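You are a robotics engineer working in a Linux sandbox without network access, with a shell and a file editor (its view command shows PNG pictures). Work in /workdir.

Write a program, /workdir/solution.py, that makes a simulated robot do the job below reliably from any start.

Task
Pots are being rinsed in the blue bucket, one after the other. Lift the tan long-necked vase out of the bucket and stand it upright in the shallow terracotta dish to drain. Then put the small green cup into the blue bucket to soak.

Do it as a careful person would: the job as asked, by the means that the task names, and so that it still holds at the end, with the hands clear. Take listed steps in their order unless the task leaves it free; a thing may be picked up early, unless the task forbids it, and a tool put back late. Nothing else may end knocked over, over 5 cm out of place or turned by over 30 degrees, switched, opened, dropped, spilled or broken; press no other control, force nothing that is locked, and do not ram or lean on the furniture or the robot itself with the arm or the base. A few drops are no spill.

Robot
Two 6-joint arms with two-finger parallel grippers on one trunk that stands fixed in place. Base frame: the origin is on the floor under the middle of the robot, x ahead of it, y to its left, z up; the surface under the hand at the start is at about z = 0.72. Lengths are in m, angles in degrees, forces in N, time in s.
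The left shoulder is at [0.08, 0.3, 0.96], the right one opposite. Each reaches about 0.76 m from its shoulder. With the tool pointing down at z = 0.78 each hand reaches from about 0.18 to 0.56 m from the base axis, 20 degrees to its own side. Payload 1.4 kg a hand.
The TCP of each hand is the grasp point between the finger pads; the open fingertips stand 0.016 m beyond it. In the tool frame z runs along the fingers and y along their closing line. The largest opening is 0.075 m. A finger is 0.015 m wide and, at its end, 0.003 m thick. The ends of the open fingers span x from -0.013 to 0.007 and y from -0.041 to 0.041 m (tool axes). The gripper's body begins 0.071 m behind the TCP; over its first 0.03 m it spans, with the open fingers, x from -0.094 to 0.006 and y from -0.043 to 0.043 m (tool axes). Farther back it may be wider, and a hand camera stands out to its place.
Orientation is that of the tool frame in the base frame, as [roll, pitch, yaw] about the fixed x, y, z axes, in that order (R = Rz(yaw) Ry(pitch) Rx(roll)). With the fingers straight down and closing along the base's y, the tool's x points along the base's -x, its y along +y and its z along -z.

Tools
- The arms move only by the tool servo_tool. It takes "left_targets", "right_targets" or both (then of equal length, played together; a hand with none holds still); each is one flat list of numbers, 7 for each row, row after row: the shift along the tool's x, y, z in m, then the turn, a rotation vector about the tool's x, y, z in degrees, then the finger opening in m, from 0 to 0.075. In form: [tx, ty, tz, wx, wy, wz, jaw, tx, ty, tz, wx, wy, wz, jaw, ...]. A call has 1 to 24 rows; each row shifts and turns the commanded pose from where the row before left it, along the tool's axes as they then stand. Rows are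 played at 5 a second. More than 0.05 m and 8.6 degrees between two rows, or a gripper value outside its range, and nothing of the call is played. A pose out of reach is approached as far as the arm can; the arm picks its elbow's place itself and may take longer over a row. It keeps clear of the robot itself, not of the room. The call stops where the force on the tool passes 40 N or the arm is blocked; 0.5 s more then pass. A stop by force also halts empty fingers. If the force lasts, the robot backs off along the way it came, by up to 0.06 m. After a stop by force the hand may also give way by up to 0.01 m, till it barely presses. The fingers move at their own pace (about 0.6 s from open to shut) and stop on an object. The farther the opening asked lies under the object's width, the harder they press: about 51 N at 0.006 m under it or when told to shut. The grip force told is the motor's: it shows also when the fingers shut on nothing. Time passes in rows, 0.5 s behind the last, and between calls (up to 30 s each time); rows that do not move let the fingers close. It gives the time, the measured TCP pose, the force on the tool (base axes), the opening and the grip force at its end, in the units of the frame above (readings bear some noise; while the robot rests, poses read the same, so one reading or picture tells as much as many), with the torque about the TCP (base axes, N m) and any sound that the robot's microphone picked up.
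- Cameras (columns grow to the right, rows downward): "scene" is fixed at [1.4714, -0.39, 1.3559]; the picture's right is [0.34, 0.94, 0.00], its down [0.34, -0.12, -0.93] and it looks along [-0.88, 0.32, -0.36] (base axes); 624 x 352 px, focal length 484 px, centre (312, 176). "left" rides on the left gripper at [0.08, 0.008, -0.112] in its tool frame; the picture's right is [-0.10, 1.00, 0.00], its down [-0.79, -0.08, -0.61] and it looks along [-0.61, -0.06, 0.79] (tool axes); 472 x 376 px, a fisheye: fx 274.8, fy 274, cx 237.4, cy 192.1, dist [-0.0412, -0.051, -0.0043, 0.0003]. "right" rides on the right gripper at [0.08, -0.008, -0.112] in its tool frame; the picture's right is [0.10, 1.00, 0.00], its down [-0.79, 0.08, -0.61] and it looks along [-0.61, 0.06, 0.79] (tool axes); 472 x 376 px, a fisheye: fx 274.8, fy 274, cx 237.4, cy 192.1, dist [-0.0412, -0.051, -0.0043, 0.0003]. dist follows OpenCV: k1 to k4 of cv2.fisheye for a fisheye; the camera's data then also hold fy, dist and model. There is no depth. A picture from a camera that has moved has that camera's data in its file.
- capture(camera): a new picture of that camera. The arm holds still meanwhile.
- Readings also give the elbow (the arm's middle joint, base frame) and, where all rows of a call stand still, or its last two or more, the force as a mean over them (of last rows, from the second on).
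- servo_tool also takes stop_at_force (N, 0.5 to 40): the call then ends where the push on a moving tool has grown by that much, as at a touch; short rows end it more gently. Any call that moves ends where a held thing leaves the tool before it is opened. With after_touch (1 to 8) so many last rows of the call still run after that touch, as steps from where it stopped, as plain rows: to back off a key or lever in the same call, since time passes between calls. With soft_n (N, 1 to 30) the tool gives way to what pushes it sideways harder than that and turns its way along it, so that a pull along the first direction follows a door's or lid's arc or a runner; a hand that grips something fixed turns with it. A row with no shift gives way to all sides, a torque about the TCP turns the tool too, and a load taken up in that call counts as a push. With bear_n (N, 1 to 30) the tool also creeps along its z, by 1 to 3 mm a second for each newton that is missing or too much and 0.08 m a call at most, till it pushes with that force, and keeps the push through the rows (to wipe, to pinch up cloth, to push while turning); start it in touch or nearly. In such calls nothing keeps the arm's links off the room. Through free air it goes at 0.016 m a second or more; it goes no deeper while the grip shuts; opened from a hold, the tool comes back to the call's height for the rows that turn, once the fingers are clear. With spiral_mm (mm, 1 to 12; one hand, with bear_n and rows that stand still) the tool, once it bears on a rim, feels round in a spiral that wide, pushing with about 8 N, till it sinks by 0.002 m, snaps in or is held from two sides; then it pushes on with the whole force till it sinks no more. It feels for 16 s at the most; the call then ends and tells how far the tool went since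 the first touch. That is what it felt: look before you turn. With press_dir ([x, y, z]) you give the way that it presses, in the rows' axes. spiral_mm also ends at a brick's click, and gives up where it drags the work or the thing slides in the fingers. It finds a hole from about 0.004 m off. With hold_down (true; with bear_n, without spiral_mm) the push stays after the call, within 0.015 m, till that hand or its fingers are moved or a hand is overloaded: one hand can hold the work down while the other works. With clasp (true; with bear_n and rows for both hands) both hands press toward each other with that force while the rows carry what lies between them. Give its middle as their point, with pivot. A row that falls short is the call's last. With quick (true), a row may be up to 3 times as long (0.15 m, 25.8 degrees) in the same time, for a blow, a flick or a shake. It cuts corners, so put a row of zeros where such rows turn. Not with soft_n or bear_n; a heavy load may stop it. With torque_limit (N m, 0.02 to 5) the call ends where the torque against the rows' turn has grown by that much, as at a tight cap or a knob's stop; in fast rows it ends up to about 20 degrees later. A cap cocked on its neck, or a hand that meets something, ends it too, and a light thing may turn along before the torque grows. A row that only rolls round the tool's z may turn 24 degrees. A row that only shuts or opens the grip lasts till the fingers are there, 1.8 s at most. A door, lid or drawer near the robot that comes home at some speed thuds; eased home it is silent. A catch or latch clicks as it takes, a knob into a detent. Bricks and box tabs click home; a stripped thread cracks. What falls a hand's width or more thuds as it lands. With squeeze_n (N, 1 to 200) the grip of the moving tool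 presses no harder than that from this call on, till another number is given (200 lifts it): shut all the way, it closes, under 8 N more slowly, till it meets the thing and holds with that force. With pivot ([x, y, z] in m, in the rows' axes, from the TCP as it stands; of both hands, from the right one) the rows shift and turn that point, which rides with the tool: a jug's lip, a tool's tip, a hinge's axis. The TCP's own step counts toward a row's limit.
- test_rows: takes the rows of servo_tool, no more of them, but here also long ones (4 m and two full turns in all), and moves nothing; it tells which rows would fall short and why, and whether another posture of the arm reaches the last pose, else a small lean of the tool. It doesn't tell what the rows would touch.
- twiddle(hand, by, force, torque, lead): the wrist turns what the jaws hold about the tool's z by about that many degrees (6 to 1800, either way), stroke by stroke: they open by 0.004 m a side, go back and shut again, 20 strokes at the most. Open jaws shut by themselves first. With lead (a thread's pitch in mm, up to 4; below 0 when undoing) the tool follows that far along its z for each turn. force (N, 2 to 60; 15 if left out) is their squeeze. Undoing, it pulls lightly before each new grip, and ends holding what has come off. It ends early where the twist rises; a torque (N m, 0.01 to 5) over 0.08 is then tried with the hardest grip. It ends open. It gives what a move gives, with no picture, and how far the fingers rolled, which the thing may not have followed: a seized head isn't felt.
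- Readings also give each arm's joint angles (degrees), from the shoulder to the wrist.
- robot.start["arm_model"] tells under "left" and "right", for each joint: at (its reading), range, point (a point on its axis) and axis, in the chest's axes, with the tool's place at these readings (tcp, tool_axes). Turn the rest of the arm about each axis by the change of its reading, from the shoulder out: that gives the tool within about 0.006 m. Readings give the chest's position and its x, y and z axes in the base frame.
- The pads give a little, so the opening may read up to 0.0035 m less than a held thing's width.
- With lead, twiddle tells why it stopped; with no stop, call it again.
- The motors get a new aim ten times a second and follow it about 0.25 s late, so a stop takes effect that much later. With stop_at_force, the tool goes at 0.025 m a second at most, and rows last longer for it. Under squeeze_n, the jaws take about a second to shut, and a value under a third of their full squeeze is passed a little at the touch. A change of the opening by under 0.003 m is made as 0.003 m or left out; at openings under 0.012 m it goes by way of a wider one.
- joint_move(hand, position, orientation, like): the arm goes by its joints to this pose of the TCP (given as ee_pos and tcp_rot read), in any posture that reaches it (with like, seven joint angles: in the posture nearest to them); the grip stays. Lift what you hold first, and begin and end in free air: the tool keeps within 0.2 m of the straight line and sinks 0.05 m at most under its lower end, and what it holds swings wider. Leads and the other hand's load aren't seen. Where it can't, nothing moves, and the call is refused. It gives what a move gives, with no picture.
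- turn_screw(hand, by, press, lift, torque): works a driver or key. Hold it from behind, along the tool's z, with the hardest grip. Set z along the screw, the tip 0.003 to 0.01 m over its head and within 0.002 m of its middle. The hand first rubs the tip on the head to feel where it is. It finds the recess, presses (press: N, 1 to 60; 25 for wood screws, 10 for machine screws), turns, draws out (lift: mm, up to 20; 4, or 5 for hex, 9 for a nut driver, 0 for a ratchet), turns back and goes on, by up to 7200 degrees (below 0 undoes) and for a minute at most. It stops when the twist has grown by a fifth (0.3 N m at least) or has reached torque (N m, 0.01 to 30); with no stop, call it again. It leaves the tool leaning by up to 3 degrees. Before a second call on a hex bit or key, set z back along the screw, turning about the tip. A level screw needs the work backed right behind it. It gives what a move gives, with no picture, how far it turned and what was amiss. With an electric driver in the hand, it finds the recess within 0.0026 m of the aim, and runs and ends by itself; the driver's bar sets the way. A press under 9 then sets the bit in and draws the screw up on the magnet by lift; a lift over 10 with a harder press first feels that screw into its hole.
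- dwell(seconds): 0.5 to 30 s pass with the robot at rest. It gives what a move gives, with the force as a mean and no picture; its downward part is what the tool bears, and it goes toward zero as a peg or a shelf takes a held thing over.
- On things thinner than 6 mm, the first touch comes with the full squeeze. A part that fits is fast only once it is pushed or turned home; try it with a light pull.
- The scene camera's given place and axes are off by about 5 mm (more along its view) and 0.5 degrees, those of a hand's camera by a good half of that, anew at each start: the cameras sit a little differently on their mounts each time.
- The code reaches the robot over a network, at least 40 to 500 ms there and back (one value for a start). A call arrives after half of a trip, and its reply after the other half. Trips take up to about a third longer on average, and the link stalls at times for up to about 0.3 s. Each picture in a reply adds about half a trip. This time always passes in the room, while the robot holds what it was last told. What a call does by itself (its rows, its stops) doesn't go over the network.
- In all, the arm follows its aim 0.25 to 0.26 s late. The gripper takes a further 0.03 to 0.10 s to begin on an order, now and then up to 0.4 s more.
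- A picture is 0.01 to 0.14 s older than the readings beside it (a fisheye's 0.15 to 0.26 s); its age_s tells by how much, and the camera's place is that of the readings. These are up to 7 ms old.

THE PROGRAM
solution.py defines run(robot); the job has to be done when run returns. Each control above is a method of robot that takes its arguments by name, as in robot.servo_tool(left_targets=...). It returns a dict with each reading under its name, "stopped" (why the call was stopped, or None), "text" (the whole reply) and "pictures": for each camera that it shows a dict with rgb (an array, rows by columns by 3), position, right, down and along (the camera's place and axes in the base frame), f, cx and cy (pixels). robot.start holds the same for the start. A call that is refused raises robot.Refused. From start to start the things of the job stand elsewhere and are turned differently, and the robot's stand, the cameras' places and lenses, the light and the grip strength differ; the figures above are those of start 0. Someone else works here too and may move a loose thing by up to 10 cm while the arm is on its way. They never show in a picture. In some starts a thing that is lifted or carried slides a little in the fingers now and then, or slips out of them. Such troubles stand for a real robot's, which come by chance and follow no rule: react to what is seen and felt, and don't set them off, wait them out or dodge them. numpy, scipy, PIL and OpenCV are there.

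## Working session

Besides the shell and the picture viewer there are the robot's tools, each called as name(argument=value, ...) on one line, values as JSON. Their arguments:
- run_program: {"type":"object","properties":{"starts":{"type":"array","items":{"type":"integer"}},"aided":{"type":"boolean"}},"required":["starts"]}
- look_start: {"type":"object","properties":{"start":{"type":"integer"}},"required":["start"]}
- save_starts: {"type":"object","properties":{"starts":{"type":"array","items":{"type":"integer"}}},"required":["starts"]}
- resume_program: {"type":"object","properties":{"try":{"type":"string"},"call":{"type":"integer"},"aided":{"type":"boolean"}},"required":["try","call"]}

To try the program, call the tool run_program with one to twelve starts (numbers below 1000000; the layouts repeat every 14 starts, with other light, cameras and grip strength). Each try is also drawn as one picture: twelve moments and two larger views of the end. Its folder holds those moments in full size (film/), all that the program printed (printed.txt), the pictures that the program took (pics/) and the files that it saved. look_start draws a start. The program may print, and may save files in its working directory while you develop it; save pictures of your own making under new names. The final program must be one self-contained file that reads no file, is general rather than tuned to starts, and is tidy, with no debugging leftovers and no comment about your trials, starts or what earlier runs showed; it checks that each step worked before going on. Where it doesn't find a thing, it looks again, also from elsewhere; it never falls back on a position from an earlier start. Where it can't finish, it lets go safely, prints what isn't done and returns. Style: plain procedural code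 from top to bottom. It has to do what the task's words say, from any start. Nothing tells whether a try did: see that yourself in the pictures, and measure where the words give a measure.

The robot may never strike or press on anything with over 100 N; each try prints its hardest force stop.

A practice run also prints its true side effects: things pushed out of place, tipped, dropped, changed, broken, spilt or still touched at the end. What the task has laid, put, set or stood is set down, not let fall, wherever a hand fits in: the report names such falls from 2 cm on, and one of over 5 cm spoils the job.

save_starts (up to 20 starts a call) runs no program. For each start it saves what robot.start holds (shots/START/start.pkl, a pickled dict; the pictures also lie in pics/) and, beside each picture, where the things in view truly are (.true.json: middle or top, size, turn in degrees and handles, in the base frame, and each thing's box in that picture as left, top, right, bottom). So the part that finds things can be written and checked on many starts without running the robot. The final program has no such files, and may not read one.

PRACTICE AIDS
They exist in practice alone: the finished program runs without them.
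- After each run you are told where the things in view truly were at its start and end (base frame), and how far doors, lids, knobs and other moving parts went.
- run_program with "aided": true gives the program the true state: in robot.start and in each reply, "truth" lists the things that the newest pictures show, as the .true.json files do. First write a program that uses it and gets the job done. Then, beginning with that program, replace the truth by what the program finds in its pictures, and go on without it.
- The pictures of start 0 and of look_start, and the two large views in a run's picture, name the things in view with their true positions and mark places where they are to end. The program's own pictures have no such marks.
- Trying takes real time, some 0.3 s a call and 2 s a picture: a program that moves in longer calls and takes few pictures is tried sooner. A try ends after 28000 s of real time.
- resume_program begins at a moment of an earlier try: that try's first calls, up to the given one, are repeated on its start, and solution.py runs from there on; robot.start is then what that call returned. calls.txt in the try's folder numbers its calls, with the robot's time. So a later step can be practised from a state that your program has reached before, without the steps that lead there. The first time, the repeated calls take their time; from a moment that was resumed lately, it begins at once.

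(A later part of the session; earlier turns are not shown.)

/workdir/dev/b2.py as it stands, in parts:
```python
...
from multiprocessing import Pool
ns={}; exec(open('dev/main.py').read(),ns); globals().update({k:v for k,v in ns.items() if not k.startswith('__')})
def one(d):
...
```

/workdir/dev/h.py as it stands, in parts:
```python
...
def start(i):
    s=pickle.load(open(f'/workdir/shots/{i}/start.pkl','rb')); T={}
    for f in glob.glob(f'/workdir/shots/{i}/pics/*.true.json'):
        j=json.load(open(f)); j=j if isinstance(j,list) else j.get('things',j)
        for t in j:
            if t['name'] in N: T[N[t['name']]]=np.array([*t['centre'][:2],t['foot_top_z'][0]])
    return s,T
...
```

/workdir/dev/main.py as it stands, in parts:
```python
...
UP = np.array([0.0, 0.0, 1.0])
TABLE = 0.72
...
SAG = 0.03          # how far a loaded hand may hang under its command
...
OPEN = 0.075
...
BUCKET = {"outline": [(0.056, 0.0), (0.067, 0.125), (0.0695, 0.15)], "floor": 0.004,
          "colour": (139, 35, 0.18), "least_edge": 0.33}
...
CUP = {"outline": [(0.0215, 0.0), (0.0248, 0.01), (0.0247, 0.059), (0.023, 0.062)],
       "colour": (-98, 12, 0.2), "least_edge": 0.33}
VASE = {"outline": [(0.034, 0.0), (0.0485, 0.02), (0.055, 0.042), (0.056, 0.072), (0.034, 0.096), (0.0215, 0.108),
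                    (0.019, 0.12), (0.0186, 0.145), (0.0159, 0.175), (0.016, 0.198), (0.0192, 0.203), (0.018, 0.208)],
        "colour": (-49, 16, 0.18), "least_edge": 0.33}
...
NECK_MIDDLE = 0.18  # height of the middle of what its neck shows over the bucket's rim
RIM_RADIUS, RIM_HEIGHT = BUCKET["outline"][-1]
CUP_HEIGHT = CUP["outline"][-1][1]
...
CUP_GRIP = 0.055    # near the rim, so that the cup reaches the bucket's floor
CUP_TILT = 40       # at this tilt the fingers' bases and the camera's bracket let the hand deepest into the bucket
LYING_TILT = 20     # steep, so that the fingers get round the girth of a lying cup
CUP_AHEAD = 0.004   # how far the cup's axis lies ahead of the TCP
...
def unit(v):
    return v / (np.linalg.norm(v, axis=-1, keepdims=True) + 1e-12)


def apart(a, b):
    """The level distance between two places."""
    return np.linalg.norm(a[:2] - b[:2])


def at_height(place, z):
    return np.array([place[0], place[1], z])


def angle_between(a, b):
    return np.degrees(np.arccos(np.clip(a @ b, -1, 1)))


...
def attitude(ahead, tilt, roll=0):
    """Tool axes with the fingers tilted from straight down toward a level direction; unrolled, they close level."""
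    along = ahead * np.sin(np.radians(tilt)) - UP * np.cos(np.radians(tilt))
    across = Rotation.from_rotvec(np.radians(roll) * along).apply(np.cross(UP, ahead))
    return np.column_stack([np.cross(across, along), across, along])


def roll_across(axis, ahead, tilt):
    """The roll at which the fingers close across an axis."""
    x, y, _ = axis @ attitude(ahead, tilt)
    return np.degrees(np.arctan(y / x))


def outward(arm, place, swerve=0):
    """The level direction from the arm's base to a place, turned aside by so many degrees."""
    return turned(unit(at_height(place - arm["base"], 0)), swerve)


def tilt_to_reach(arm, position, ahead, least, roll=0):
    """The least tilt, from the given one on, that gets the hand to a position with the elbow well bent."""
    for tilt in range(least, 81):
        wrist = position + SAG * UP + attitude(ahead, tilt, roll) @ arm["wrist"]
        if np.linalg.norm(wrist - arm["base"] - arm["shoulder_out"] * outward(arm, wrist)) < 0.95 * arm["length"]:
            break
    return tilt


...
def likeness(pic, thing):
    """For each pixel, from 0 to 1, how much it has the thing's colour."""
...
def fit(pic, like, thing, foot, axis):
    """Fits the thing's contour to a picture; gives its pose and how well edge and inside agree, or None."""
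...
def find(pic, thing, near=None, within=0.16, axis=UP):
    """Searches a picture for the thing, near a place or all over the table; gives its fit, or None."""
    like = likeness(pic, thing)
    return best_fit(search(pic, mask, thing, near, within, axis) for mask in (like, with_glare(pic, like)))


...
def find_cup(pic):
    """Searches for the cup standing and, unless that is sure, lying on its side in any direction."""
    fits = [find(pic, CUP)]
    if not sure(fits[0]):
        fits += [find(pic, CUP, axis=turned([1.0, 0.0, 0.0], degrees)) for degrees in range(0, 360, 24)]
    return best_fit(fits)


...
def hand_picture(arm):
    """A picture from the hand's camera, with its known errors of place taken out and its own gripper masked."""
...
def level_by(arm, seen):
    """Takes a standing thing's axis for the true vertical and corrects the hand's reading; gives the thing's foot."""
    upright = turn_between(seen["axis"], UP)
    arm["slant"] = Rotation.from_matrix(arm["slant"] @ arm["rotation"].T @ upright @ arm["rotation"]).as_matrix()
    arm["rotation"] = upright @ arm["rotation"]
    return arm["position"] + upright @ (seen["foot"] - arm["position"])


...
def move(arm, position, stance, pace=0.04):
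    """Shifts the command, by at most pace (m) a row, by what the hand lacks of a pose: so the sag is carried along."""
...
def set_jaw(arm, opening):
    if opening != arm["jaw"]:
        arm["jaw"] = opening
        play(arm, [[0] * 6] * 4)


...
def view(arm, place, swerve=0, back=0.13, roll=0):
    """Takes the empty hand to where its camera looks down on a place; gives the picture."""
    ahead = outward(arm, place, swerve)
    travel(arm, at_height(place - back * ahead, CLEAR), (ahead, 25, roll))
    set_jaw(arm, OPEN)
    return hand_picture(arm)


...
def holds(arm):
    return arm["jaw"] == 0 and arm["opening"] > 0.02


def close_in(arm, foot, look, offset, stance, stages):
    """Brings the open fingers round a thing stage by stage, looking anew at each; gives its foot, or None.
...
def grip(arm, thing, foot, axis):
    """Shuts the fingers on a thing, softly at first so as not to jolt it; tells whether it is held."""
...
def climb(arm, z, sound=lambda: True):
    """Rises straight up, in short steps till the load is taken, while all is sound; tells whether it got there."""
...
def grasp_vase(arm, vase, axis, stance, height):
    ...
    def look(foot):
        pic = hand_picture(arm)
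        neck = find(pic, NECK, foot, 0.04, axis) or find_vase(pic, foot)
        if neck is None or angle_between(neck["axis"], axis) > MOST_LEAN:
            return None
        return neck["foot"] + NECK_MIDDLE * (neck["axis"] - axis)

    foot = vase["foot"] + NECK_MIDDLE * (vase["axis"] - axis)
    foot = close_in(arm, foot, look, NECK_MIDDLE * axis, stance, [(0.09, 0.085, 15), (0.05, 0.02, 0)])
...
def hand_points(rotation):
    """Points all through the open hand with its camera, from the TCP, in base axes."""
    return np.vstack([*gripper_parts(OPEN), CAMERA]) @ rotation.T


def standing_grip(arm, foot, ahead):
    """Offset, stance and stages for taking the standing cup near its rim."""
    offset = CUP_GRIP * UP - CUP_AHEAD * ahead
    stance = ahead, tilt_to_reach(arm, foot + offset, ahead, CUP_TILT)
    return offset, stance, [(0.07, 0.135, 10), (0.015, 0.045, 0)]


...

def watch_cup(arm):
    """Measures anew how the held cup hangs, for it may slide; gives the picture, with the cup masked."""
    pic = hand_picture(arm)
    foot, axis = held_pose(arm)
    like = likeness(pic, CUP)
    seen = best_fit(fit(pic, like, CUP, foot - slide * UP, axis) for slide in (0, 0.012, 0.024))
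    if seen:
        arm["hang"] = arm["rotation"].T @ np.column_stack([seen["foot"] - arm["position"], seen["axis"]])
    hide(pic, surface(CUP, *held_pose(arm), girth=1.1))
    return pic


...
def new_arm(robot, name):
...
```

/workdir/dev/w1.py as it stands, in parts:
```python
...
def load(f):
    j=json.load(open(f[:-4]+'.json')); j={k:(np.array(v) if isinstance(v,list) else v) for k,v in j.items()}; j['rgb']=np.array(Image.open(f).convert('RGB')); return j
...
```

```bash
cd /workdir && python - <<'E'
s=open('dev/main.py').read()
def rep(a,b):
    global s
    assert s.count(a)==1,a
    s=s.replace(a,b)
rep('''    """The least tilt, from the given one on, that gets the hand to a position with the elbow well bent."""
    for tilt in range(least, 81):
        wrist = position + SAG * UP + attitude(ahead, tilt, roll) @ arm["wrist"]
        if np.linalg.norm(wrist - arm["base"] - arm["shoulder_out"] * outward(arm, wrist)) < 0.95 * arm["length"]:
            break
''','''    """The least tilt, from the given one on, that gets the hand to a position; only far out is the elbow stretched."""
    for tilt in range(least, 81):
        wrist = position + SAG * UP + attitude(ahead, tilt, roll) @ arm["wrist"]
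        stretch = np.linalg.norm(wrist - arm["base"] - arm["shoulder_out"] * outward(arm, wrist)) / arm["length"]
        if stretch < np.interp(tilt, (40, 55), (0.95, 0.99)):
            break
''')
rep('''        return neck["foot"] + NECK_MIDDLE * (neck["axis"] - axis)

    foot = vase''','''        middle = neck["foot"] + NECK_MIDDLE * neck["axis"]
        bucket = axis is UP and fit(pic, likeness(pic, BUCKET), BUCKET, middle - NECK_MIDDLE * UP, UP)
        if bucket:
            # The pads force the vase upright between them: only on the bucket's axis does it then keep off the wall.
            across = arm["rotation"][:, 1]
            aside = np.clip((bucket["foot"] + RIM_HEIGHT * bucket["axis"] - middle) @ across, -0.007, 0.007)
            middle = level_by(arm, dict(bucket, foot=middle + aside * across))
        return middle - NECK_MIDDLE * axis

    foot = vase''')
a=s.index('def standing_grip'); b=s.index('def watch_cup')
s=s[:a]+'''def standing_grips(arm, foot):
    """Offsets, stances and stages for taking the standing cup near its rim, from several sides."""
    for degrees in range(-60, 61, 10):
        ahead = outward(arm, foot, degrees)
        offset = CUP_GRIP * UP - CUP_AHEAD * ahead
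        yield offset, (ahead, tilt_to_reach(arm, foot + offset, ahead, CUP_TILT)), [(0.07, 0.135, 10), (0.015, 0.045, 0)]


def lying_grips(arm, foot, axis):
    """The same for the lying cup: across its girth, or else by its ends, wherever the table lets the hand low enough."""
    middle = CUP_HEIGHT / 2 * axis
    square = np.cross(UP, axis) * np.sign(np.cross(UP, axis) @ outward(arm, foot))
    for ahead in [square] + [outward(arm, foot, degrees) for degrees in range(-60, 61, 10)]:
        tilt = LYING_TILT
        for _ in range(3):
            roll = 0 if ahead is square else roll_across(axis, ahead, tilt)
            tilt = tilt_to_reach(arm, foot + middle, ahead, LYING_TILT, roll)
        rotation = attitude(ahead, tilt, roll)
        over = max(0.008 if ahead is square else 0.004, -hand_points(rotation)[:, 2].min() - 0.021)
        if over < 0.012 and angle_between(ahead, outward(arm, foot)) < 61:
            # Taken toward its far end, it will hang low and in the middle of the bucket.
            shift = 0.006 * ahead if ahead is square else -0.007 * np.sign(axis @ rotation[:, 0]) * axis
            stages = [(way * np.sin(np.radians(tilt)), way * np.cos(np.radians(tilt)), 0) for way in (0.15, 0.055)]
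            yield middle + shift + over * UP, (ahead, tilt, roll), stages


def best_grip(arm, grips, cup, bucket, swerve):
    """Of the grips that keep the hand off the bucket, the one with most room, depth and view; None if there is none."""
    best, most_merit = None, -np.inf
    for offset, stance, stages in grips:
        way = np.linspace(0 * UP, stages[0][1] * UP - stages[0][0] * stance[0], 6)
        hand = (hand_points(attitude(*stance))[:, None] + cup + offset + way).reshape(-1, 3)
        gap = np.maximum(np.linalg.norm((hand - bucket)[:, :2], axis=1) - RIM_RADIUS, hand[:, 2] - TABLE - RIM_HEIGHT)
        view_tilt = tilt_to_reach(arm, cup + offset + way[-1], stance[0], CUP_TILT, *stance[2:])
        aside = angle_between(stance[0], outward(arm, cup, swerve))
        merit = min(gap.min(), 0.02) - 0.0002 * aside - 0.001 * view_tilt - 2 * offset[2]
        if gap.min() > -0.01 and merit > most_merit:
            best, most_merit = (offset, stance, stages), merit
    return best


def grasp_cup(arm, cup, bucket, swerve):
    """Takes the cup, standing or lying, from a side where the hand keeps off the bucket; tells whether it is held."""
    overview = view(arm, cup, swerve)
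    found, beside = find_cup(overview), find(overview, BUCKET, bucket)
    if found is None:
        return False
    standing = found["axis"][2] > 0.7
    cup, axis = (level_by(arm, found), UP) if standing else (found["foot"], unit(at_height(found["axis"], 0)))
    if beside:
        bucket = cup + beside["foot"] - found["foot"]

    def look(foot):
        pic = hand_picture(arm)
        seen = find(pic, CUP, foot, 0.03, axis)
        if seen is None or seen["edge"] < 0.55 or angle_between(seen["axis"], axis) > 15:
            return None
        return level_by(arm, seen) if standing else seen["foot"] + CUP_HEIGHT / 2 * (seen["axis"] - axis)

    plan = best_grip(arm, standing_grips(arm, cup) if standing else lying_grips(arm, cup, axis), cup, bucket, swerve)
    foot = plan and close_in(arm, cup, look, *plan)
    return foot is not None and grip(arm, CUP, foot, axis)


'''+s[b:]
open('dev/main.py','w').write(s)
E
cat > dev/p2.py <<'E'
import pickle,numpy as np,json,cv2
ns={}; exec(open('dev/main.py').read(),ns); globals().update({k:v for k,v in ns.items() if not k.startswith('__')})
class R: start=pickle.load(open('shots/0/start.pkl','rb'))
arm=new_arm(R,'right')
def desc(c,ax,b):
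    foot=c-CUP_HEIGHT/2*ax; p=best_grip(arm,lying_grips(arm,foot,ax),foot,b,0)
    if p is None: return '   --    '
    o,(ah,t,r),_=p; ow=outward(arm,c)
    return '%s%+03.0f/%2d/%d'%('E' if abs(ah@ax)<1e-6 else 'g',np.degrees(np.arctan2(np.cross(ow,ah)[2],ow@ah)),t,min(9,round(o[2]*1000)))
far=np.array([0.3,0.5,.72])
print('alpha    ',*['%9d'%a for a in range(-75,91,15)])
for d in (0.5,0.56,0.6,0.64,0.67,0.70,0.72):
    c=np.array([0.06+d*0.96,-0.3+d*0.28,0.755]); print('%.2f'%d,*[desc(c,outward(arm,c,a),far) for a in range(-75,91,15)])
for c,b in (([0.655,-0.034],[0.55,0.012]),([0.65,-0.06],[0.55,0.012]),([0.6,-0.06],[0.44,-0.03]),([0.55,-0.08],[0.44,-0.03]),([0.62,-0.02],[0.44,-0.03]),([0.6,-0.1],[0.5,-0.008])):
    c=np.array(c+[0.755]); b=np.array(b+[.72]); print(c[:2],b[:2]); print('    ',*[desc(c,outward(arm,c,a),b) for a in range(-75,91,15)])
E
python dev/p2.py
```

```text
alpha           -75       -60       -45       -30       -15         0        15        30        45        60        75        90
0.50 g-47/20/4 g-27/20/5 g-17/20/4 g+02/20/4 g+01/20/4 g+00/20/4 g-01/20/4 g-02/20/4 g+17/20/4 g+27/20/5 g+47/20/4 E-00/20/8
0.56 E+15/24/8 g-27/20/5 g-18/21/4 g+02/22/5 g+01/23/4 g-00/24/4 g-01/23/4 g-02/22/5 g+18/21/4 g+27/20/5 E-15/24/8 E-00/24/8
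0.60 E+15/34/8 g-47/42/4 g-28/34/4 g-08/32/5 g+01/33/4 g-00/33/4 g-01/33/4 g+08/32/5 g+28/34/4 g+47/42/4 E-15/34/8 E-00/33/8
0.64 E+15/44/8 g-48/53/4 g-28/44/5 g-19/43/4 g+01/42/4 g+00/42/4 g-01/42/4 g+19/43/4 g+28/44/5 g+48/54/4 E-15/44/8 E-00/42/8
0.67 E+15/50/8 E+30/55/8 g-28/50/6 g-19/49/4 g+01/48/4 g+00/48/4 g-01/48/4 g+19/49/4 g+28/51/6 E-30/55/8 E-15/50/8 E-00/48/8
0.70 E+15/57/8    --     g-28/59/9 g-19/56/5 g-09/55/4 g+00/55/4 g+09/55/4 g+19/56/5 g+28/59/9    --     E-15/57/8 E-00/55/8
0.72    --        --        --     g-09/59/9    --        --        --     g+09/59/9    --        --        --        --    
[ 0.655 -0.034] [0.55  0.012]
        --        --        --        --        --        --        --        --        --        --        --        --    
[ 0.65 -0.06] [0.55  0.012]
        --        --        --        --        --        --        --     g+39/53/4    --        --        --        --    
[ 0.6  -0.06] [ 0.44 -0.03]
     E+15/32/8 E+30/35/8 E+45/42/8 E+60/54/8    --     g+20/34/4 g+39/43/8 g+48/48/6 g+48/44/4 g+57/49/4 g+57/44/5 g-03/21/9
[ 0.55 -0.08] [ 0.44 -0.03]
        --        --     g+42/23/9    --     g+41/25/9 g+20/20/4 g+49/30/8 g+58/38/9    --        --        --        --    
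[ 0.62 -0.02] [ 0.44 -0.03]
     E+15/41/8 E+30/44/8 E+45/52/8    --        --        --     g+29/46/4 g+39/50/4 g+48/55/4 g+47/49/4 g+57/58/8    --    
[ 0.6 -0.1] [ 0.5   -0.008]
     g+63/32/9 E+30/30/8    --     E+60/47/8 g+11/28/5 g+20/30/4 g+39/38/7 g+48/43/5 g+58/50/4 g+57/44/4    --        --    
```

```bash
cd /workdir && cat > dev/p3.py <<'E'
import pickle,numpy as np,sys
src=open('dev/main.py').read()
LAY=[(0.603,-0.163,0.433,-0.08),(0.604,-0.227,0.5,0.012),(0.563,-0.106,0.384,0.02),(0.68,-0.141,0.441,-0.03),(0.612,-0.182,0.442,-0.03),(0.564,-0.145,0.416,-0.03),(0.568,-0.155,0.45,-0.033),(0.609,-0.227,0.5,0.022),(0.618,-0.117,0.5,-0.008),(0.608,-0.14,0.439,-0.03),(0.641,-0.112,0.45,0),(0.583,-0.138,0.45,0.019),(0.651,-0.124,0.55,0.072),(0.689,-0.122,0.55,0.012)]
class R: start=pickle.load(open('shots/0/start.pkl','rb'))
for name,subs in (('base',[]),('gap20',[('gap.min() > -0.01','gap.min() > -0.02')]),('nogap',[('gap.min() > -0.01','gap.min() > -0.2')])):
    s=src
    for a,b in subs: s=s.replace(a,b)
    ns={}; exec(s,ns); arm=ns['new_arm'](R,'right'); rng=np.random.default_rng(0); res=[]
    for k in range(140):
        l=LAY[k%14]; b=np.array([l[2],l[3],.72])
        while True:
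            c=np.array([l[0],l[1],0.752])+np.r_[rng.normal(0,0.045,2),0]
            if np.hypot(*(c-b)[:2])>0.09: break
        ax=ns['turned']([1.,0,0],rng.uniform(0,360)); f=c-0.031*ax
        p=ns['best_grip'](arm,ns['lying_grips'](arm,f,ax),f,b,0)
        res.append('-' if p is None else 'E' if abs(p[1][0]@ax)<1e-6 else 'g')
    print(name,{x:res.count(x)/len(res) for x in '-Eg'},flush=True)
E
time python dev/p3.py
```

```text
base {'-': 0.06428571428571428, 'E': 0.22142857142857142, 'g': 0.7142857142857143}
gap20 {'-': 0.04285714285714286, 'E': 0.22857142857142856, 'g': 0.7285714285714285}
nogap {'-': 0.02857142857142857, 'E': 0.2357142857142857, 'g': 0.7357142857142858}
real	1m22.033s
user	1m21.362s
sys	0m0.205s
```

```bash
cd /workdir && cat > dev/t_drop.py <<'E'

# ======== harness: deliberate drops ========
_lift=lift; _S={'vase':0,'cup':0}; _bg=best_grip; _grip=grip; _lower=lower
def _T(n): return np.array(_CUR['T'][n][0])
def best_grip(arm,grips,cup,bucket,swerve):
    p=_bg(arm,grips,cup,bucket,swerve); c=_T('cup'); ow=outward(arm,c)
    _OUT.append('## plan cup %.3f %.3f d%.3f t%d db%.3f: '%(*c[:2],apart(c,arm['base']),_CUR['T']['cup'][1],apart(c,_T('tub')))+('none' if p is None else 'yaw%+.0f tilt%d %s over%.0f'%(np.degrees(np.arctan2(np.cross(ow,p[1][0])[2],ow@p[1][0])),p[1][1],'stand' if len(p[1])<3 else 'ENDS' if p[1][2]==0 else 'roll%.0f'%p[1][2],1000*p[0][2])))
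    return p
def grip(arm,thing,foot,axis):
    n='vase' if thing is VASE else 'cup'; t0,v0,l0=_T('tub'),_T(n),_CUR['T'][n][1]; r=_grip(arm,thing,foot,axis); y=arm['rotation'][:,1]
    _OUT.append('## grip %s %s o%.1f off %.0f tilt %d>%d moved %.0f tub %.0f'%(n,r,arm['opening']*1000,1000*(v0-t0)@y if n=='vase' else 0,l0,_CUR['T'][n][1],1000*np.linalg.norm(_T(n)-v0),1000*apart(_T('tub'),t0)))
    return r
def lower(arm,position,stance):
    r=_lower(arm,position,stance)
    if arm['held'] is CUP: hand_picture(arm); _OUT.append('## lower short %s cup z %.3f'%(r and round(r*1000),_CUR['T']['cup'][2]))
    return r
def lift(arm,watch,most):
    rng=_S.setdefault('rng',np.random.default_rng(int(arm['position'][0]*1e6)))
    n='vase' if arm['held'] is VASE else 'cup'; _S[n]+=1; t0=_T('tub')
    if n=='vase' and _S[n]==1:
        climb(arm,arm['position'][2]+0.028); move(arm,arm['position']+rng.choice([-1,1])*0.004*arm['rotation'][:,1],arm['stance'],0.01)
        set_jaw(arm,OPEN); _OUT.append('## drop vase tub %.0f'%(1000*apart(_T('tub'),t0))); return False
    if n=='cup' and _S[n]<=3:
        home=_S.setdefault('home',_T('cup')); move(arm,arm['position']+0.09*UP,arm['stance'],0.02)
        if not holds(arm): _OUT.append('## lost'); _S[n]-=1; return False
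        for _ in range(300):
            c=at_height(home,TABLE+0.075)+np.r_[rng.normal(0,0.045,2),0]; ah=outward(arm,c,rng.uniform(-40,50)); roll=rng.choice([-1,1])*rng.uniform(50,80) if _S[n]==1 or rng.random()<0.5 else 0
            st=(ah,tilt_to_reach(arm,c,ah,45 if _S[n]==1 else 25,roll),roll); h=hand_points(attitude(*st))+c
            if st[1]<62 and h[:,2].min()>TABLE+0.015 and np.linalg.norm((h-t0)[:,:2],axis=1).min()>0.085 and c[1]>-0.25: break
        move(arm,c+0.06*UP,st); move(arm,c+0.01*UP,st,0.02); set_jaw(arm,OPEN); move(arm,arm['position']+0.08*UP,st)
        _OUT.append('## drop cup'); return False
    r=_lift(arm,watch,most); _OUT.append('## lift %s %s tub %.0f'%(n,r,1000*apart(_T('tub'),t0))); return r
E
cat dev/main.py dev/wrap.py dev/t_drop.py > solution.py; python -c "exec(open('solution.py').read())"
```

```text
(no output)
```

run_program(starts=[87,88,89,90,91,92,93,94,95,97,98,85], aided=true)

```text
start 87: the program ran to its end; ended at 484 s after 324 calls; force stops 0; side effects: none; picture: runs/063_start87/film.png
truly, at the start (base frame, m): long-necked vase middle [0.55, 0.07, 0.829], turned -90.0 degrees; terracotta dish middle [0.606, 0.384, 0.74], turned 15.0 degrees; green cup middle [0.651, -0.124, 0.751], turned 56.0 degrees; small slop tub middle [0.55, 0.072, 0.795], turned -90.0 degrees; wooden rib middle [0.533, -0.347, 0.723], turned -90.0 degrees; wooden modeling stick middle [0.695, -0.338, 0.724], turned -85.0 degrees; rubber kidney rib middle [0.729, -0.18, 0.723], turned -110.0 degrees; water pail middle [0.778, 0.408, 0.907], turned -90.0 degrees; banding wheel head middle [0.83, -0.368, 0.796], turned to -0.0 degrees (shut 0.0, open 360.0)
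truly, at the end (base frame, m): long-necked vase middle [0.587, 0.384, 0.831], turned -40.0 degrees; terracotta dish middle [0.606, 0.384, 0.74], turned 15.0 degrees; small slop tub middle [0.562, 0.075, 0.795], turned -89.0 degrees; wooden rib middle [0.533, -0.347, 0.723], turned -90.0 degrees
truly, parts that move: banding wheel head turns from 0 (shut) to 360 (open) degrees: -0 at the start, -0 to -0 on the way, -0 at the end; wheel speed knob turns from 0 (shut) to 200 (open) degrees: 0 at the start, 0 to 0 on the way, 0 at the end; wheel direction switch turns from 14 (shut) to -14 (open) degrees: 14 at the start, 14 to 14 on the way, 14 at the end; wheel power switch turns from 14 (shut) to -14 (open) degrees: 14 at the start, 14 to 14 on the way, 14 at the end; mister trigger turns from 0 (shut) to 20 (open) degrees: -0 at the start, -0 to -0 on the way, -0 at the end
Done.

start 88: the program ran to its end; ended at 620 s after 362 calls; force stops 0; side effects: spilled 6 ml or g; something was spilt; picture: runs/063_start88/film.png
truly, at the start (base frame, m): long-necked vase middle [0.55, 0.01, 0.829], turned -90.0 degrees; terracotta dish middle [0.491, 0.226, 0.74], turned -75.0 degrees; green cup middle [0.689, -0.122, 0.751], turned 138.0 degrees; small slop tub middle [0.55, 0.012, 0.795], turned -90.0 degrees; wooden rib middle [0.533, -0.407, 0.723], turned -90.0 degrees; wooden modeling stick middle [0.695, -0.398, 0.724], turned -85.0 degrees; rubber kidney rib middle [0.729, -0.24, 0.723], turned -110.0 degrees; water pail middle [0.778, 0.358, 0.907], turned -90.0 degrees; throwing sponge middle [0.73, -0.04, 0.732]
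truly, at the end (base frame, m): long-necked vase middle [0.496, 0.238, 0.831], turned -81.0 degrees; terracotta dish middle [0.491, 0.226, 0.74], turned -75.0 degrees; small slop tub middle [0.561, 0.026, 0.795], turned -96.0 degrees; wooden rib middle [0.533, -0.407, 0.723], turned -90.0 degrees
truly, parts that move: wheel speed knob turns from 0 (shut) to 200 (open) degrees: 0 at the start, 0 to 0 on the way, 0 at the end; banding wheel head turns from 0 (shut) to 360 (open) degrees: -0 at the start, -0 to -0 on the way, -0 at the end; mister trigger turns from 0 (shut) to 20 (open) degrees: -0 at the start, -0 to -0 on the way, -0 at the end
Done.

start 89: the program ran to its end; ended at 416 s after 300 calls; force stops 0; side effects: spilled 7 ml or g; something was spilt; picture: runs/063_start89/film.png
truly, at the start (base frame, m): long-necked vase middle [0.433, -0.082, 0.829], turned -90.0 degrees; terracotta dish middle [0.481, 0.129, 0.74], turned 19.0 degrees; green cup middle [0.603, -0.163, 0.751], turned -121.0 degrees; small slop tub middle [0.433, -0.08, 0.795], turned -90.0 degrees; wooden rib middle [0.416, -0.499, 0.723], turned -90.0 degrees; rubber kidney rib middle [0.612, -0.332, 0.723], turned -110.0 degrees; wooden modeling stick middle [0.578, -0.49, 0.724], turned -85.0 degrees; water pail middle [0.728, 0.308, 0.907], turned -90.0 degrees; throwing sponge middle [0.68, -0.09, 0.732]; banding wheel head middle [0.713, -0.52, 0.796], turned to -0.0 degrees (shut 0.0, open 360.0); wheel speed knob middle [0.722, 0.515, 0.836], turned to 0.0 degrees (shut 0.0, open 200.0); banding wheel middle [0.713, -0.52, 0.749], turned -90.0 degrees; wheel direction switch middle [0.703, 0.597, 0.828], turned to 14.0 degrees (shut 14.0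, open -14.0)
truly, at the end (base frame, m): long-necked vase middle [0.475, 0.127, 0.831], turned -68.0 degrees; terracotta dish middle [0.481, 0.129, 0.74], turned 19.0 degrees; green cup middle [0.478, -0.095, 0.755], turned 122.0 degrees; small slop tub middle [0.462, -0.11, 0.795], turned -82.0 degrees; wooden rib middle [0.416, -0.499, 0.723], turned -90.0 degrees; wooden modeling stick middle [0.578, -0.49, 0.724], turned -85.0 degrees; rubber kidney rib middle [0.612, -0.332, 0.723], turned -110.0 degrees
truly, parts that move: banding wheel head turns from 0 (shut) to 360 (open) degrees: -0 at the start, -0 to -0 on the way, -0 at the end; wheel speed knob turns from 0 (shut) to 200 (open) degrees: 0 at the start, 0 to 0 on the way, 0 at the end; wheel direction switch turns from 14 (shut) to -14 (open) degrees: 14 at the start, 14 to 14 on the way, 14 at the end; clay scale tare button slides from 0 (shut) to 2 (open) mm: -0 at the start, -0 to -0 on the way, -0 at the end; mister trigger turns from 0 (shut) to 20 (open) degrees: -0 at the start, -0 to -0 on the way, -0 at the end
Done.

start 90: the program ran to its end; ended at 849 s after 419 calls; force stops 0; side effects: spilled 24 ml or g; something was spilt; picture: runs/063_start90/film.png
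truly, at the start (base frame, m): long-necked vase middle [0.5, 0.01, 0.829], turned -90.0 degrees; terracotta dish middle [0.475, 0.401, 0.74], turned -107.0 degrees; green cup middle [0.604, -0.227, 0.751], turned 82.0 degrees; small slop tub middle [0.5, 0.012, 0.795], turned -90.0 degrees; wooden rib middle [0.483, -0.407, 0.723], turned -90.0 degrees; wooden modeling stick middle [0.645, -0.398, 0.724], turned -85.0 degrees; rubber kidney rib middle [0.679, -0.24, 0.723], turned -110.0 degrees; water pail middle [0.728, 0.358, 0.907], turned -90.0 degrees; banding wheel head middle [0.78, -0.428, 0.796], turned to -0.0 degrees (shut 0.0, open 360.0); throwing sponge middle [0.68, -0.04, 0.732]; wheel speed knob middle [0.722, 0.565, 0.836], turned to 0.0 degrees (shut 0.0, open 200.0); banding wheel middle [0.78, -0.428, 0.749], turned -90.0 degrees
truly, at the end (base frame, m): long-necked vase middle [0.472, 0.399, 0.831], turned -64.0 degrees; terracotta dish middle [0.475, 0.401, 0.74], turned -107.0 degrees; green cup middle [0.925, 0.011, 0.744], turned -130.0 degrees; small slop tub middle [0.515, 0.028, 0.795], turned -101.0 degrees; wooden rib middle [0.483, -0.407, 0.723], turned -90.0 degrees; water pail middle [0.728, 0.358, 0.907], turned -90.0 degrees
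truly, parts that move: banding wheel head turns from 0 (shut) to 360 (open) degrees: -0 at the start, -0 to -0 on the way, -0 at the end; wheel speed knob turns from 0 (shut) to 200 (open) degrees: 0 at the start, 0 to 0 on the way, 0 at the end; wheel direction switch turns from 14 (shut) to -14 (open) degrees: 14 at the start, 14 to 14 on the way, 14 at the end; wheel power switch turns from 14 (shut) to -14 (open) degrees: 14 at the start, 14 to 14 on the way, 14 at the end; mister trigger turns from 0 (shut) to 20 (open) degrees: -0 at the start, -0 to -0 on the way, -0 at the end
Not done: the vase stands in the dish, but the cup is not seen in the bucket.

start 91: the program ran to its end; ended at 530 s after 346 calls; force stops 0; side effects: spilled 9 ml or g; something was spilt; picture: runs/063_start91/film.png
truly, at the start (base frame, m): long-necked vase middle [0.384, 0.018, 0.829], turned -90.0 degrees; terracotta dish middle [0.414, 0.227, 0.74], turned -80.0 degrees; green cup middle [0.563, -0.106, 0.751], turned 11.0 degrees; small slop tub middle [0.384, 0.02, 0.795], turned -90.0 degrees; wooden rib middle [0.367, -0.399, 0.723], turned -90.0 degrees; wooden modeling stick middle [0.529, -0.39, 0.724], turned -85.0 degrees; rubber kidney rib middle [0.563, -0.232, 0.723], turned -110.0 degrees; water pail middle [0.678, 0.408, 0.907], turned -90.0 degrees; banding wheel head middle [0.664, -0.42, 0.796], turned to -0.0 degrees (shut 0.0, open 360.0); banding wheel middle [0.664, -0.42, 0.749], turned -90.0 degrees; throwing sponge middle [0.63, 0.01, 0.732]; small porcelain lump middle [0.75, 0.151, 0.75]; wheel speed knob middle [0.672, 0.615, 0.836], turned to 0.0 degrees (shut 0.0, open 200.0); mister trigger middle [0.765, -0.517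, 0.865], turned to -0.0 degrees (shut 0.0, open 20.0)
truly, at the end (base frame, m): long-necked vase middle [0.418, 0.238, 0.831], turned -116.0 degrees; terracotta dish middle [0.414, 0.227, 0.74], turned -80.0 degrees; small slop tub middle [0.385, 0.02, 0.795], turned -87.0 degrees; wooden rib middle [0.367, -0.399, 0.723], turned -90.0 degrees; wooden modeling stick middle [0.529, -0.39, 0.724], turned -85.0 degrees; water pail middle [0.678, 0.408, 0.907], turned -90.0 degrees; rubber kidney rib middle [0.563, -0.232, 0.723], turned -110.0 degrees; banding wheel head middle [0.664, -0.42, 0.796], turned to -0.0 degrees (shut 0.0, open 360.0)
truly, parts that move: banding wheel head turns from 0 (shut) to 360 (open) degrees: -0 at the start, -0 to -0 on the way, -0 at the end; wheel speed knob turns from 0 (shut) to 200 (open) degrees: 0 at the start, 0 to 0 on the way, 0 at the end; mister trigger turns from 0 (shut) to 20 (open) degrees: -0 at the start, -0 to -0 on the way, -0 at the end; clay scale tare button slides from 0 (shut) to 2 (open) mm: -0 at the start, -0 to -0 on the way, -0 at the end
Done.

start 92: the program ran to its end; ended at 399 s after 283 calls; force stops 0; side effects: something was spilt; picture: runs/063_start92/film.png
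truly, at the start (base frame, m): long-necked vase middle [0.441, -0.032, 0.829], turned -90.0 degrees; terracotta dish middle [0.465, 0.188, 0.74], turned -29.0 degrees; green cup middle [0.68, -0.141, 0.751], turned 72.0 degrees; small slop tub middle [0.441, -0.03, 0.795], turned -90.0 degrees; wooden rib middle [0.424, -0.449, 0.723], turned -90.0 degrees; rubber kidney rib middle [0.62, -0.282, 0.723], turned -110.0 degrees; wooden modeling stick middle [0.586, -0.44, 0.724], turned -85.0 degrees; water pail middle [0.728, 0.358, 0.907], turned -90.0 degrees; banding wheel head middle [0.721, -0.47, 0.796], turned to -0.0 degrees (shut 0.0, open 360.0); banding wheel middle [0.721, -0.47, 0.749], turned -90.0 degrees; throwing sponge middle [0.68, -0.04, 0.732]; wheel speed knob middle [0.722, 0.565, 0.836], turned to 0.0 degrees (shut 0.0, open 200.0)
truly, at the end (base frame, m): long-necked vase middle [0.472, 0.178, 0.831], turned -107.0 degrees; terracotta dish middle [0.465, 0.188, 0.74], turned -29.0 degrees; small slop tub middle [0.465, -0.006, 0.795], turned -97.0 degrees; wooden rib middle [0.424, -0.449, 0.723], turned -90.0 degrees; wooden modeling stick middle [0.586, -0.44, 0.724], turned -85.0 degrees; rubber kidney rib middle [0.62, -0.282, 0.723], turned -110.0 degrees; water pail middle [0.728, 0.358, 0.907], turned -90.0 degrees
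truly, parts that move: banding wheel head turns from 0 (shut) to 360 (open) degrees: -0 at the start, -0 to -0 on the way, -0 at the end; wheel speed knob turns from 0 (shut) to 200 (open) degrees: 0 at the start, 0 to 0 on the way, 0 at the end; mister trigger turns from 0 (shut) to 20 (open) degrees: -0 at the start, -0 to -0 on the way, -0 at the end; clay scale tare button slides from 0 (shut) to 2 (open) mm: -0 at the start, -0 to -0 on the way, -0 at the end
Done.

start 93: the program ran to its end; ended at 484 s after 258 calls; force stops 0; side effects: spilled 7 ml or g; something was spilt; picture: runs/063_start93/film.png
truly, at the start (base frame, m): long-necked vase middle [0.442, -0.032, 0.829], turned -90.0 degrees; terracotta dish middle [0.571, 0.198, 0.74], turned -57.0 degrees; green cup middle [0.612, -0.182, 0.751], turned 45.0 degrees; small slop tub middle [0.442, -0.03, 0.795], turned -90.0 degrees; wooden rib middle [0.425, -0.449, 0.723], turned -90.0 degrees; rubber kidney rib middle [0.621, -0.282, 0.723], turned -110.0 degrees; wooden modeling stick middle [0.587, -0.44, 0.724], turned -85.0 degrees; water pail middle [0.728, 0.358, 0.907], turned -90.0 degrees; banding wheel head middle [0.722, -0.47, 0.796], turned to -0.0 degrees (shut 0.0, open 360.0); banding wheel middle [0.722, -0.47, 0.749], turned -90.0 degrees; throwing sponge middle [0.68, -0.04, 0.732]; wheel speed knob middle [0.722, 0.565, 0.836], turned to 0.0 degrees (shut 0.0, open 200.0)
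truly, at the end (base frame, m): long-necked vase middle [0.567, 0.197, 0.831], turned -66.0 degrees; terracotta dish middle [0.571, 0.198, 0.74], turned -57.0 degrees; green cup middle [0.846, -0.12, 0.751], turned 95.0 degrees; small slop tub middle [0.466, 0.0, 0.795], turned -105.0 degrees; wooden rib middle [0.425, -0.449, 0.723], turned -90.0 degrees; wooden modeling stick middle [0.587, -0.44, 0.724], turned -85.0 degrees
truly, parts that move: banding wheel head turns from 0 (shut) to 360 (open) degrees: -0 at the start, -0 to -0 on the way, -0 at the end; wheel speed knob turns from 0 (shut) to 200 (open) degrees: 0 at the start, 0 to 0 on the way, 0 at the end; mister trigger turns from 0 (shut) to 20 (open) degrees: -0 at the start, -0 to -0 on the way, -0 at the end; clay scale tare button slides from 0 (shut) to 2 (open) mm: -0 at the start, -0 to -0 on the way, -0 at the end
Not done: the vase stands in the dish, but the cup is not seen in the bucket.

start 94: the program ran to its end; ended at 523 s after 235 calls; force stops 0; side effects: something was spilt; picture: runs/063_start94/film.png
truly, at the start (base frame, m): long-necked vase middle [0.416, -0.032, 0.829], turned -90.0 degrees; terracotta dish middle [0.499, 0.264, 0.74], turned -53.0 degrees; green cup middle [0.564, -0.145, 0.751], turned 74.0 degrees; small slop tub middle [0.416, -0.03, 0.795], turned -90.0 degrees; wooden rib middle [0.399, -0.449, 0.723], turned -90.0 degrees; rubber kidney rib middle [0.595, -0.282, 0.723], turned -110.0 degrees; wooden modeling stick middle [0.561, -0.44, 0.724], turned -85.0 degrees; water pail middle [0.678, 0.358, 0.907], turned -90.0 degrees; banding wheel head middle [0.696, -0.47, 0.796], turned to -0.0 degrees (shut 0.0, open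 360.0); banding wheel middle [0.696, -0.47, 0.749], turned -90.0 degrees; throwing sponge middle [0.63, -0.04, 0.732]; wheel speed knob middle [0.672, 0.565, 0.836], turned to 0.0 degrees (shut 0.0, open 200.0); small porcelain lump middle [0.75, 0.101, 0.75]; wheel direction switch middle [0.653, 0.647, 0.828], turned to 14.0 degrees (shut 14.0, open -14.0)
truly, at the end (base frame, m): long-necked vase middle [0.501, 0.264, 0.831], turned -53.0 degrees; terracotta dish middle [0.499, 0.264, 0.74], turned -53.0 degrees; green cup middle [0.749, -0.093, 0.744], turned -128.0 degrees; small slop tub middle [0.434, -0.046, 0.795], turned -95.0 degrees; wooden rib middle [0.399, -0.449, 0.723], turned -90.0 degrees; wooden modeling stick middle [0.561, -0.44, 0.724], turned -85.0 degrees; water pail middle [0.678, 0.358, 0.907], turned -90.0 degrees; rubber kidney rib middle [0.595, -0.282, 0.723], turned -110.0 degrees
truly, parts that move: banding wheel head turns from 0 (shut) to 360 (open) degrees: -0 at the start, -0 to -0 on the way, -0 at the end; wheel speed knob turns from 0 (shut) to 200 (open) degrees: 0 at the start, 0 to 0 on the way, 0 at the end; wheel direction switch turns from 14 (shut) to -14 (open) degrees: 14 at the start, 14 to 14 on the way, 14 at the end; clay scale tare button slides from 0 (shut) to 2 (open) mm: -0 at the start, -0 to -0 on the way, -0 at the end; mister trigger turns from 0 (shut) to 20 (open) degrees: -0 at the start, -0 to -0 on the way, -0 at the end
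Not done: the vase stands in the dish, but the cup is not seen in the bucket.

start 95: the program ran to its end; ended at 465 s after 300 calls; force stops 0; side effects: slop tub was pushed out of place; something was spilt; picture: runs/063_start95/film.png
truly, at the start (base frame, m): long-necked vase middle [0.45, -0.035, 0.829], turned -90.0 degrees; terracotta dish middle [0.489, 0.305, 0.74], turned 57.0 degrees; green cup middle [0.568, -0.155, 0.751], turned -172.0 degrees; small slop tub middle [0.45, -0.033, 0.795], turned -90.0 degrees; wooden rib middle [0.433, -0.452, 0.723], turned -90.0 degrees; rubber kidney rib middle [0.629, -0.285, 0.723], turned -110.0 degrees; water pail middle [0.678, 0.308, 0.907], turned -90.0 degrees; wooden modeling stick middle [0.595, -0.443, 0.724], turned -85.0 degrees; throwing sponge middle [0.63, -0.09, 0.732]; wheel speed knob middle [0.672, 0.515, 0.836], turned to 0.0 degrees (shut 0.0, open 200.0); banding wheel head middle [0.73, -0.473, 0.796], turned to -0.0 degrees (shut 0.0, open 360.0); wheel direction switch middle [0.653, 0.597, 0.828], turned to 14.0 degrees (shut 14.0, open -14.0); banding wheel middle [0.73, -0.473, 0.749], turned -90.0 degrees; wheel power switch middle [0.638, 0.656, 0.828], turned to 14.0 degrees (shut 14.0, open -14.0)
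truly, at the end (base frame, m): long-necked vase middle [0.474, 0.304, 0.831], turned -49.0 degrees; terracotta dish middle [0.489, 0.305, 0.74], turned 57.0 degrees; green cup middle [0.598, 0.013, 0.748], turned -58.0 degrees; small slop tub middle [0.58, 0.008, 0.795], turned -93.0 degrees; wooden rib middle [0.433, -0.452, 0.723], turned -90.0 degrees; water pail middle [0.678, 0.308, 0.907], turned -90.0 degrees; wooden modeling stick middle [0.595, -0.443, 0.724], turned -85.0 degrees; wheel speed knob middle [0.672, 0.515, 0.836], turned to 0.0 degrees (shut 0.0, open 200.0)
truly, parts that move: wheel speed knob turns from 0 (shut) to 200 (open) degrees: 0 at the start, 0 to 0 on the way, 0 at the end; banding wheel head turns from 0 (shut) to 360 (open) degrees: -0 at the start, -0 to -0 on the way, -0 at the end; wheel direction switch turns from 14 (shut) to -14 (open) degrees: 14 at the start, 14 to 14 on the way, 14 at the end; wheel power switch turns from 14 (shut) to -14 (open) degrees: 14 at the start, 14 to 14 on the way, 14 at the end; mister trigger turns from 0 (shut) to 20 (open) degrees: -0 at the start, -0 to -0 on the way, -0 at the end; clay scale tare button slides from 0 (shut) to 2 (open) mm: -0 at the start, -0 to -0 on the way, -0 at the end
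Done.

start 97: the program ran to its end; ended at 412 s after 204 calls; force stops 0; side effects: none; picture: runs/063_start97/film.png
truly, at the start (base frame, m): long-necked vase middle [0.5, -0.01, 0.829], turned -90.0 degrees; terracotta dish middle [0.595, 0.199, 0.74], turned -97.0 degrees; green cup middle [0.618, -0.117, 0.751], turned -3.0 degrees; small slop tub middle [0.5, -0.008, 0.795], turned -90.0 degrees; wooden rib middle [0.483, -0.427, 0.723], turned -90.0 degrees; wooden modeling stick middle [0.645, -0.418, 0.724], turned -85.0 degrees; rubber kidney rib middle [0.679, -0.26, 0.723], turned -110.0 degrees; water pail middle [0.728, 0.358, 0.907], turned -90.0 degrees; throwing sponge middle [0.68, -0.04, 0.732]; wheel speed knob middle [0.722, 0.565, 0.836], turned to 0.0 degrees (shut 0.0, open 200.0); banding wheel head middle [0.78, -0.448, 0.796], turned to -0.0 degrees (shut 0.0, open 360.0); banding wheel middle [0.78, -0.448, 0.749], turned -90.0 degrees
truly, at the end (base frame, m): long-necked vase middle [0.581, 0.207, 0.831], turned -56.0 degrees; terracotta dish middle [0.595, 0.199, 0.74], turned -97.0 degrees; green cup middle [0.573, -0.092, 0.744], turned 142.0 degrees; small slop tub middle [0.517, -0.025, 0.795], turned -97.0 degrees; wooden rib middle [0.483, -0.427, 0.723], turned -90.0 degrees; water pail middle [0.728, 0.358, 0.907], turned -90.0 degrees
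truly, parts that move: wheel speed knob turns from 0 (shut) to 200 (open) degrees: 0 at the start, 0 to 0 on the way, 0 at the end; banding wheel head turns from 0 (shut) to 360 (open) degrees: -0 at the start, -0 to -0 on the way, -0 at the end
Not done: the vase stands in the dish, but the cup is not seen in the bucket.

start 98: the program ran to its end; ended at 359 s after 207 calls; force stops 0; side effects: green cup broken; something was spilt; picture: runs/063_start98/film.png
truly, at the start (base frame, m): long-necked vase middle [0.439, -0.032, 0.829], turned -90.0 degrees; terracotta dish middle [0.471, 0.285, 0.74], turned -75.0 degrees; green cup middle [0.608, -0.14, 0.751], turned -13.0 degrees; small slop tub middle [0.439, -0.03, 0.795], turned -90.0 degrees; wooden rib middle [0.422, -0.449, 0.723], turned -90.0 degrees; rubber kidney rib middle [0.618, -0.282, 0.723], turned -110.0 degrees; wooden modeling stick middle [0.584, -0.44, 0.724], turned -85.0 degrees; water pail middle [0.728, 0.358, 0.907], turned -90.0 degrees; banding wheel head middle [0.719, -0.47, 0.796], turned to -0.0 degrees (shut 0.0, open 360.0); banding wheel middle [0.719, -0.47, 0.749], turned -90.0 degrees; throwing sponge middle [0.68, -0.04, 0.732]; wheel speed knob middle [0.722, 0.565, 0.836], turned to 0.0 degrees (shut 0.0, open 200.0)
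truly, at the end (base frame, m): long-necked vase middle [0.47, 0.295, 0.831], turned -14.0 degrees; terracotta dish middle [0.471, 0.285, 0.74], turned -75.0 degrees; green cup middle [7.328, -1.488, -59.992], turned -90.0 degrees; small slop tub middle [0.435, -0.018, 0.795], turned -92.0 degrees; wooden rib middle [0.422, -0.449, 0.723], turned -90.0 degrees; wooden modeling stick middle [0.584, -0.44, 0.724], turned -85.0 degrees; water pail middle [0.728, 0.358, 0.907], turned -90.0 degrees; rubber kidney rib middle [0.618, -0.282, 0.723], turned -110.0 degrees
truly, parts that move: banding wheel head turns from 0 (shut) to 360 (open) degrees: -0 at the start, -0 to -0 on the way, -0 at the end; wheel speed knob turns from 0 (shut) to 200 (open) degrees: 0 at the start, 0 to 0 on the way, 0 at the end; wheel direction switch turns from 14 (shut) to -14 (open) degrees: 14 at the start, 14 to 14 on the way, 14 at the end; clay scale tare button slides from 0 (shut) to 2 (open) mm: -0 at the start, -0 to -0 on the way, -0 at the end; mister trigger turns from 0 (shut) to 20 (open) degrees: -0 at the start, -0 to -0 on the way, -0 at the end
Not done: the vase stands in the dish, but the cup is not seen in the bucket.

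start 85: the program ran to its end; ended at 932 s after 320 calls; force stops 0; side effects: none; picture: runs/063_start85/film.png
truly, at the start (base frame, m): long-necked vase middle [0.45, -0.001, 0.829], turned -90.0 degrees; terracotta dish middle [0.416, 0.343, 0.74], turned -22.0 degrees; green cup middle [0.641, -0.112, 0.751], turned -72.0 degrees; small slop tub middle [0.45, 0.001, 0.795], turned -90.0 degrees; wooden rib middle [0.433, -0.418, 0.723], turned -90.0 degrees; wooden modeling stick middle [0.595, -0.409, 0.724], turned -85.0 degrees; rubber kidney rib middle [0.629, -0.251, 0.723], turned -110.0 degrees; water pail middle [0.678, 0.358, 0.907], turned -90.0 degrees; banding wheel head middle [0.73, -0.439, 0.796], turned to -0.0 degrees (shut 0.0, open 360.0); throwing sponge middle [0.63, -0.04, 0.732]; wheel speed knob middle [0.672, 0.565, 0.836], turned to 0.0 degrees (shut 0.0, open 200.0); banding wheel middle [0.73, -0.439, 0.749], turned -90.0 degrees; small porcelain lump middle [0.75, 0.101, 0.75]; wheel direction switch middle [0.653, 0.647, 0.828], turned to 14.0 degrees (shut 14.0, open -14.0)
truly, at the end (base frame, m): long-necked vase middle [0.407, 0.342, 0.831], turned -28.0 degrees; terracotta dish middle [0.416, 0.343, 0.74], turned -22.0 degrees; green cup middle [0.858, -0.268, 0.744], turned 117.0 degrees; small slop tub middle [0.438, -0.007, 0.795], turned -86.0 degrees; wooden rib middle [0.433, -0.418, 0.723], turned -90.0 degrees; water pail middle [0.678, 0.358, 0.907], turned -90.0 degrees; wooden modeling stick middle [0.595, -0.409, 0.724], turned -85.0 degrees
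truly, parts that move: banding wheel head turns from 0 (shut) to 360 (open) degrees: -0 at the start, -0 to -0 on the way, -0 at the end; wheel speed knob turns from 0 (shut) to 200 (open) degrees: 0 at the start, 0 to 0 on the way, 0 at the end; wheel direction switch turns from 14 (shut) to -14 (open) degrees: 14 at the start, 14 to 14 on the way, 14 at the end; wheel power switch turns from 14 (shut) to -14 (open) degrees: 14 at the start, 14 to 14 on the way, 14 at the end; mister trigger turns from 0 (shut) to 20 (open) degrees: -0 at the start, -0 to -0 on the way, -0 at the end; clay scale tare button slides from 0 (shut) to 2 (open) mm: -0 at the start, -0 to -0 on the way, -0 at the end
Not done: the vase stands in the dish, but the cup is not seen in the bucket.
```

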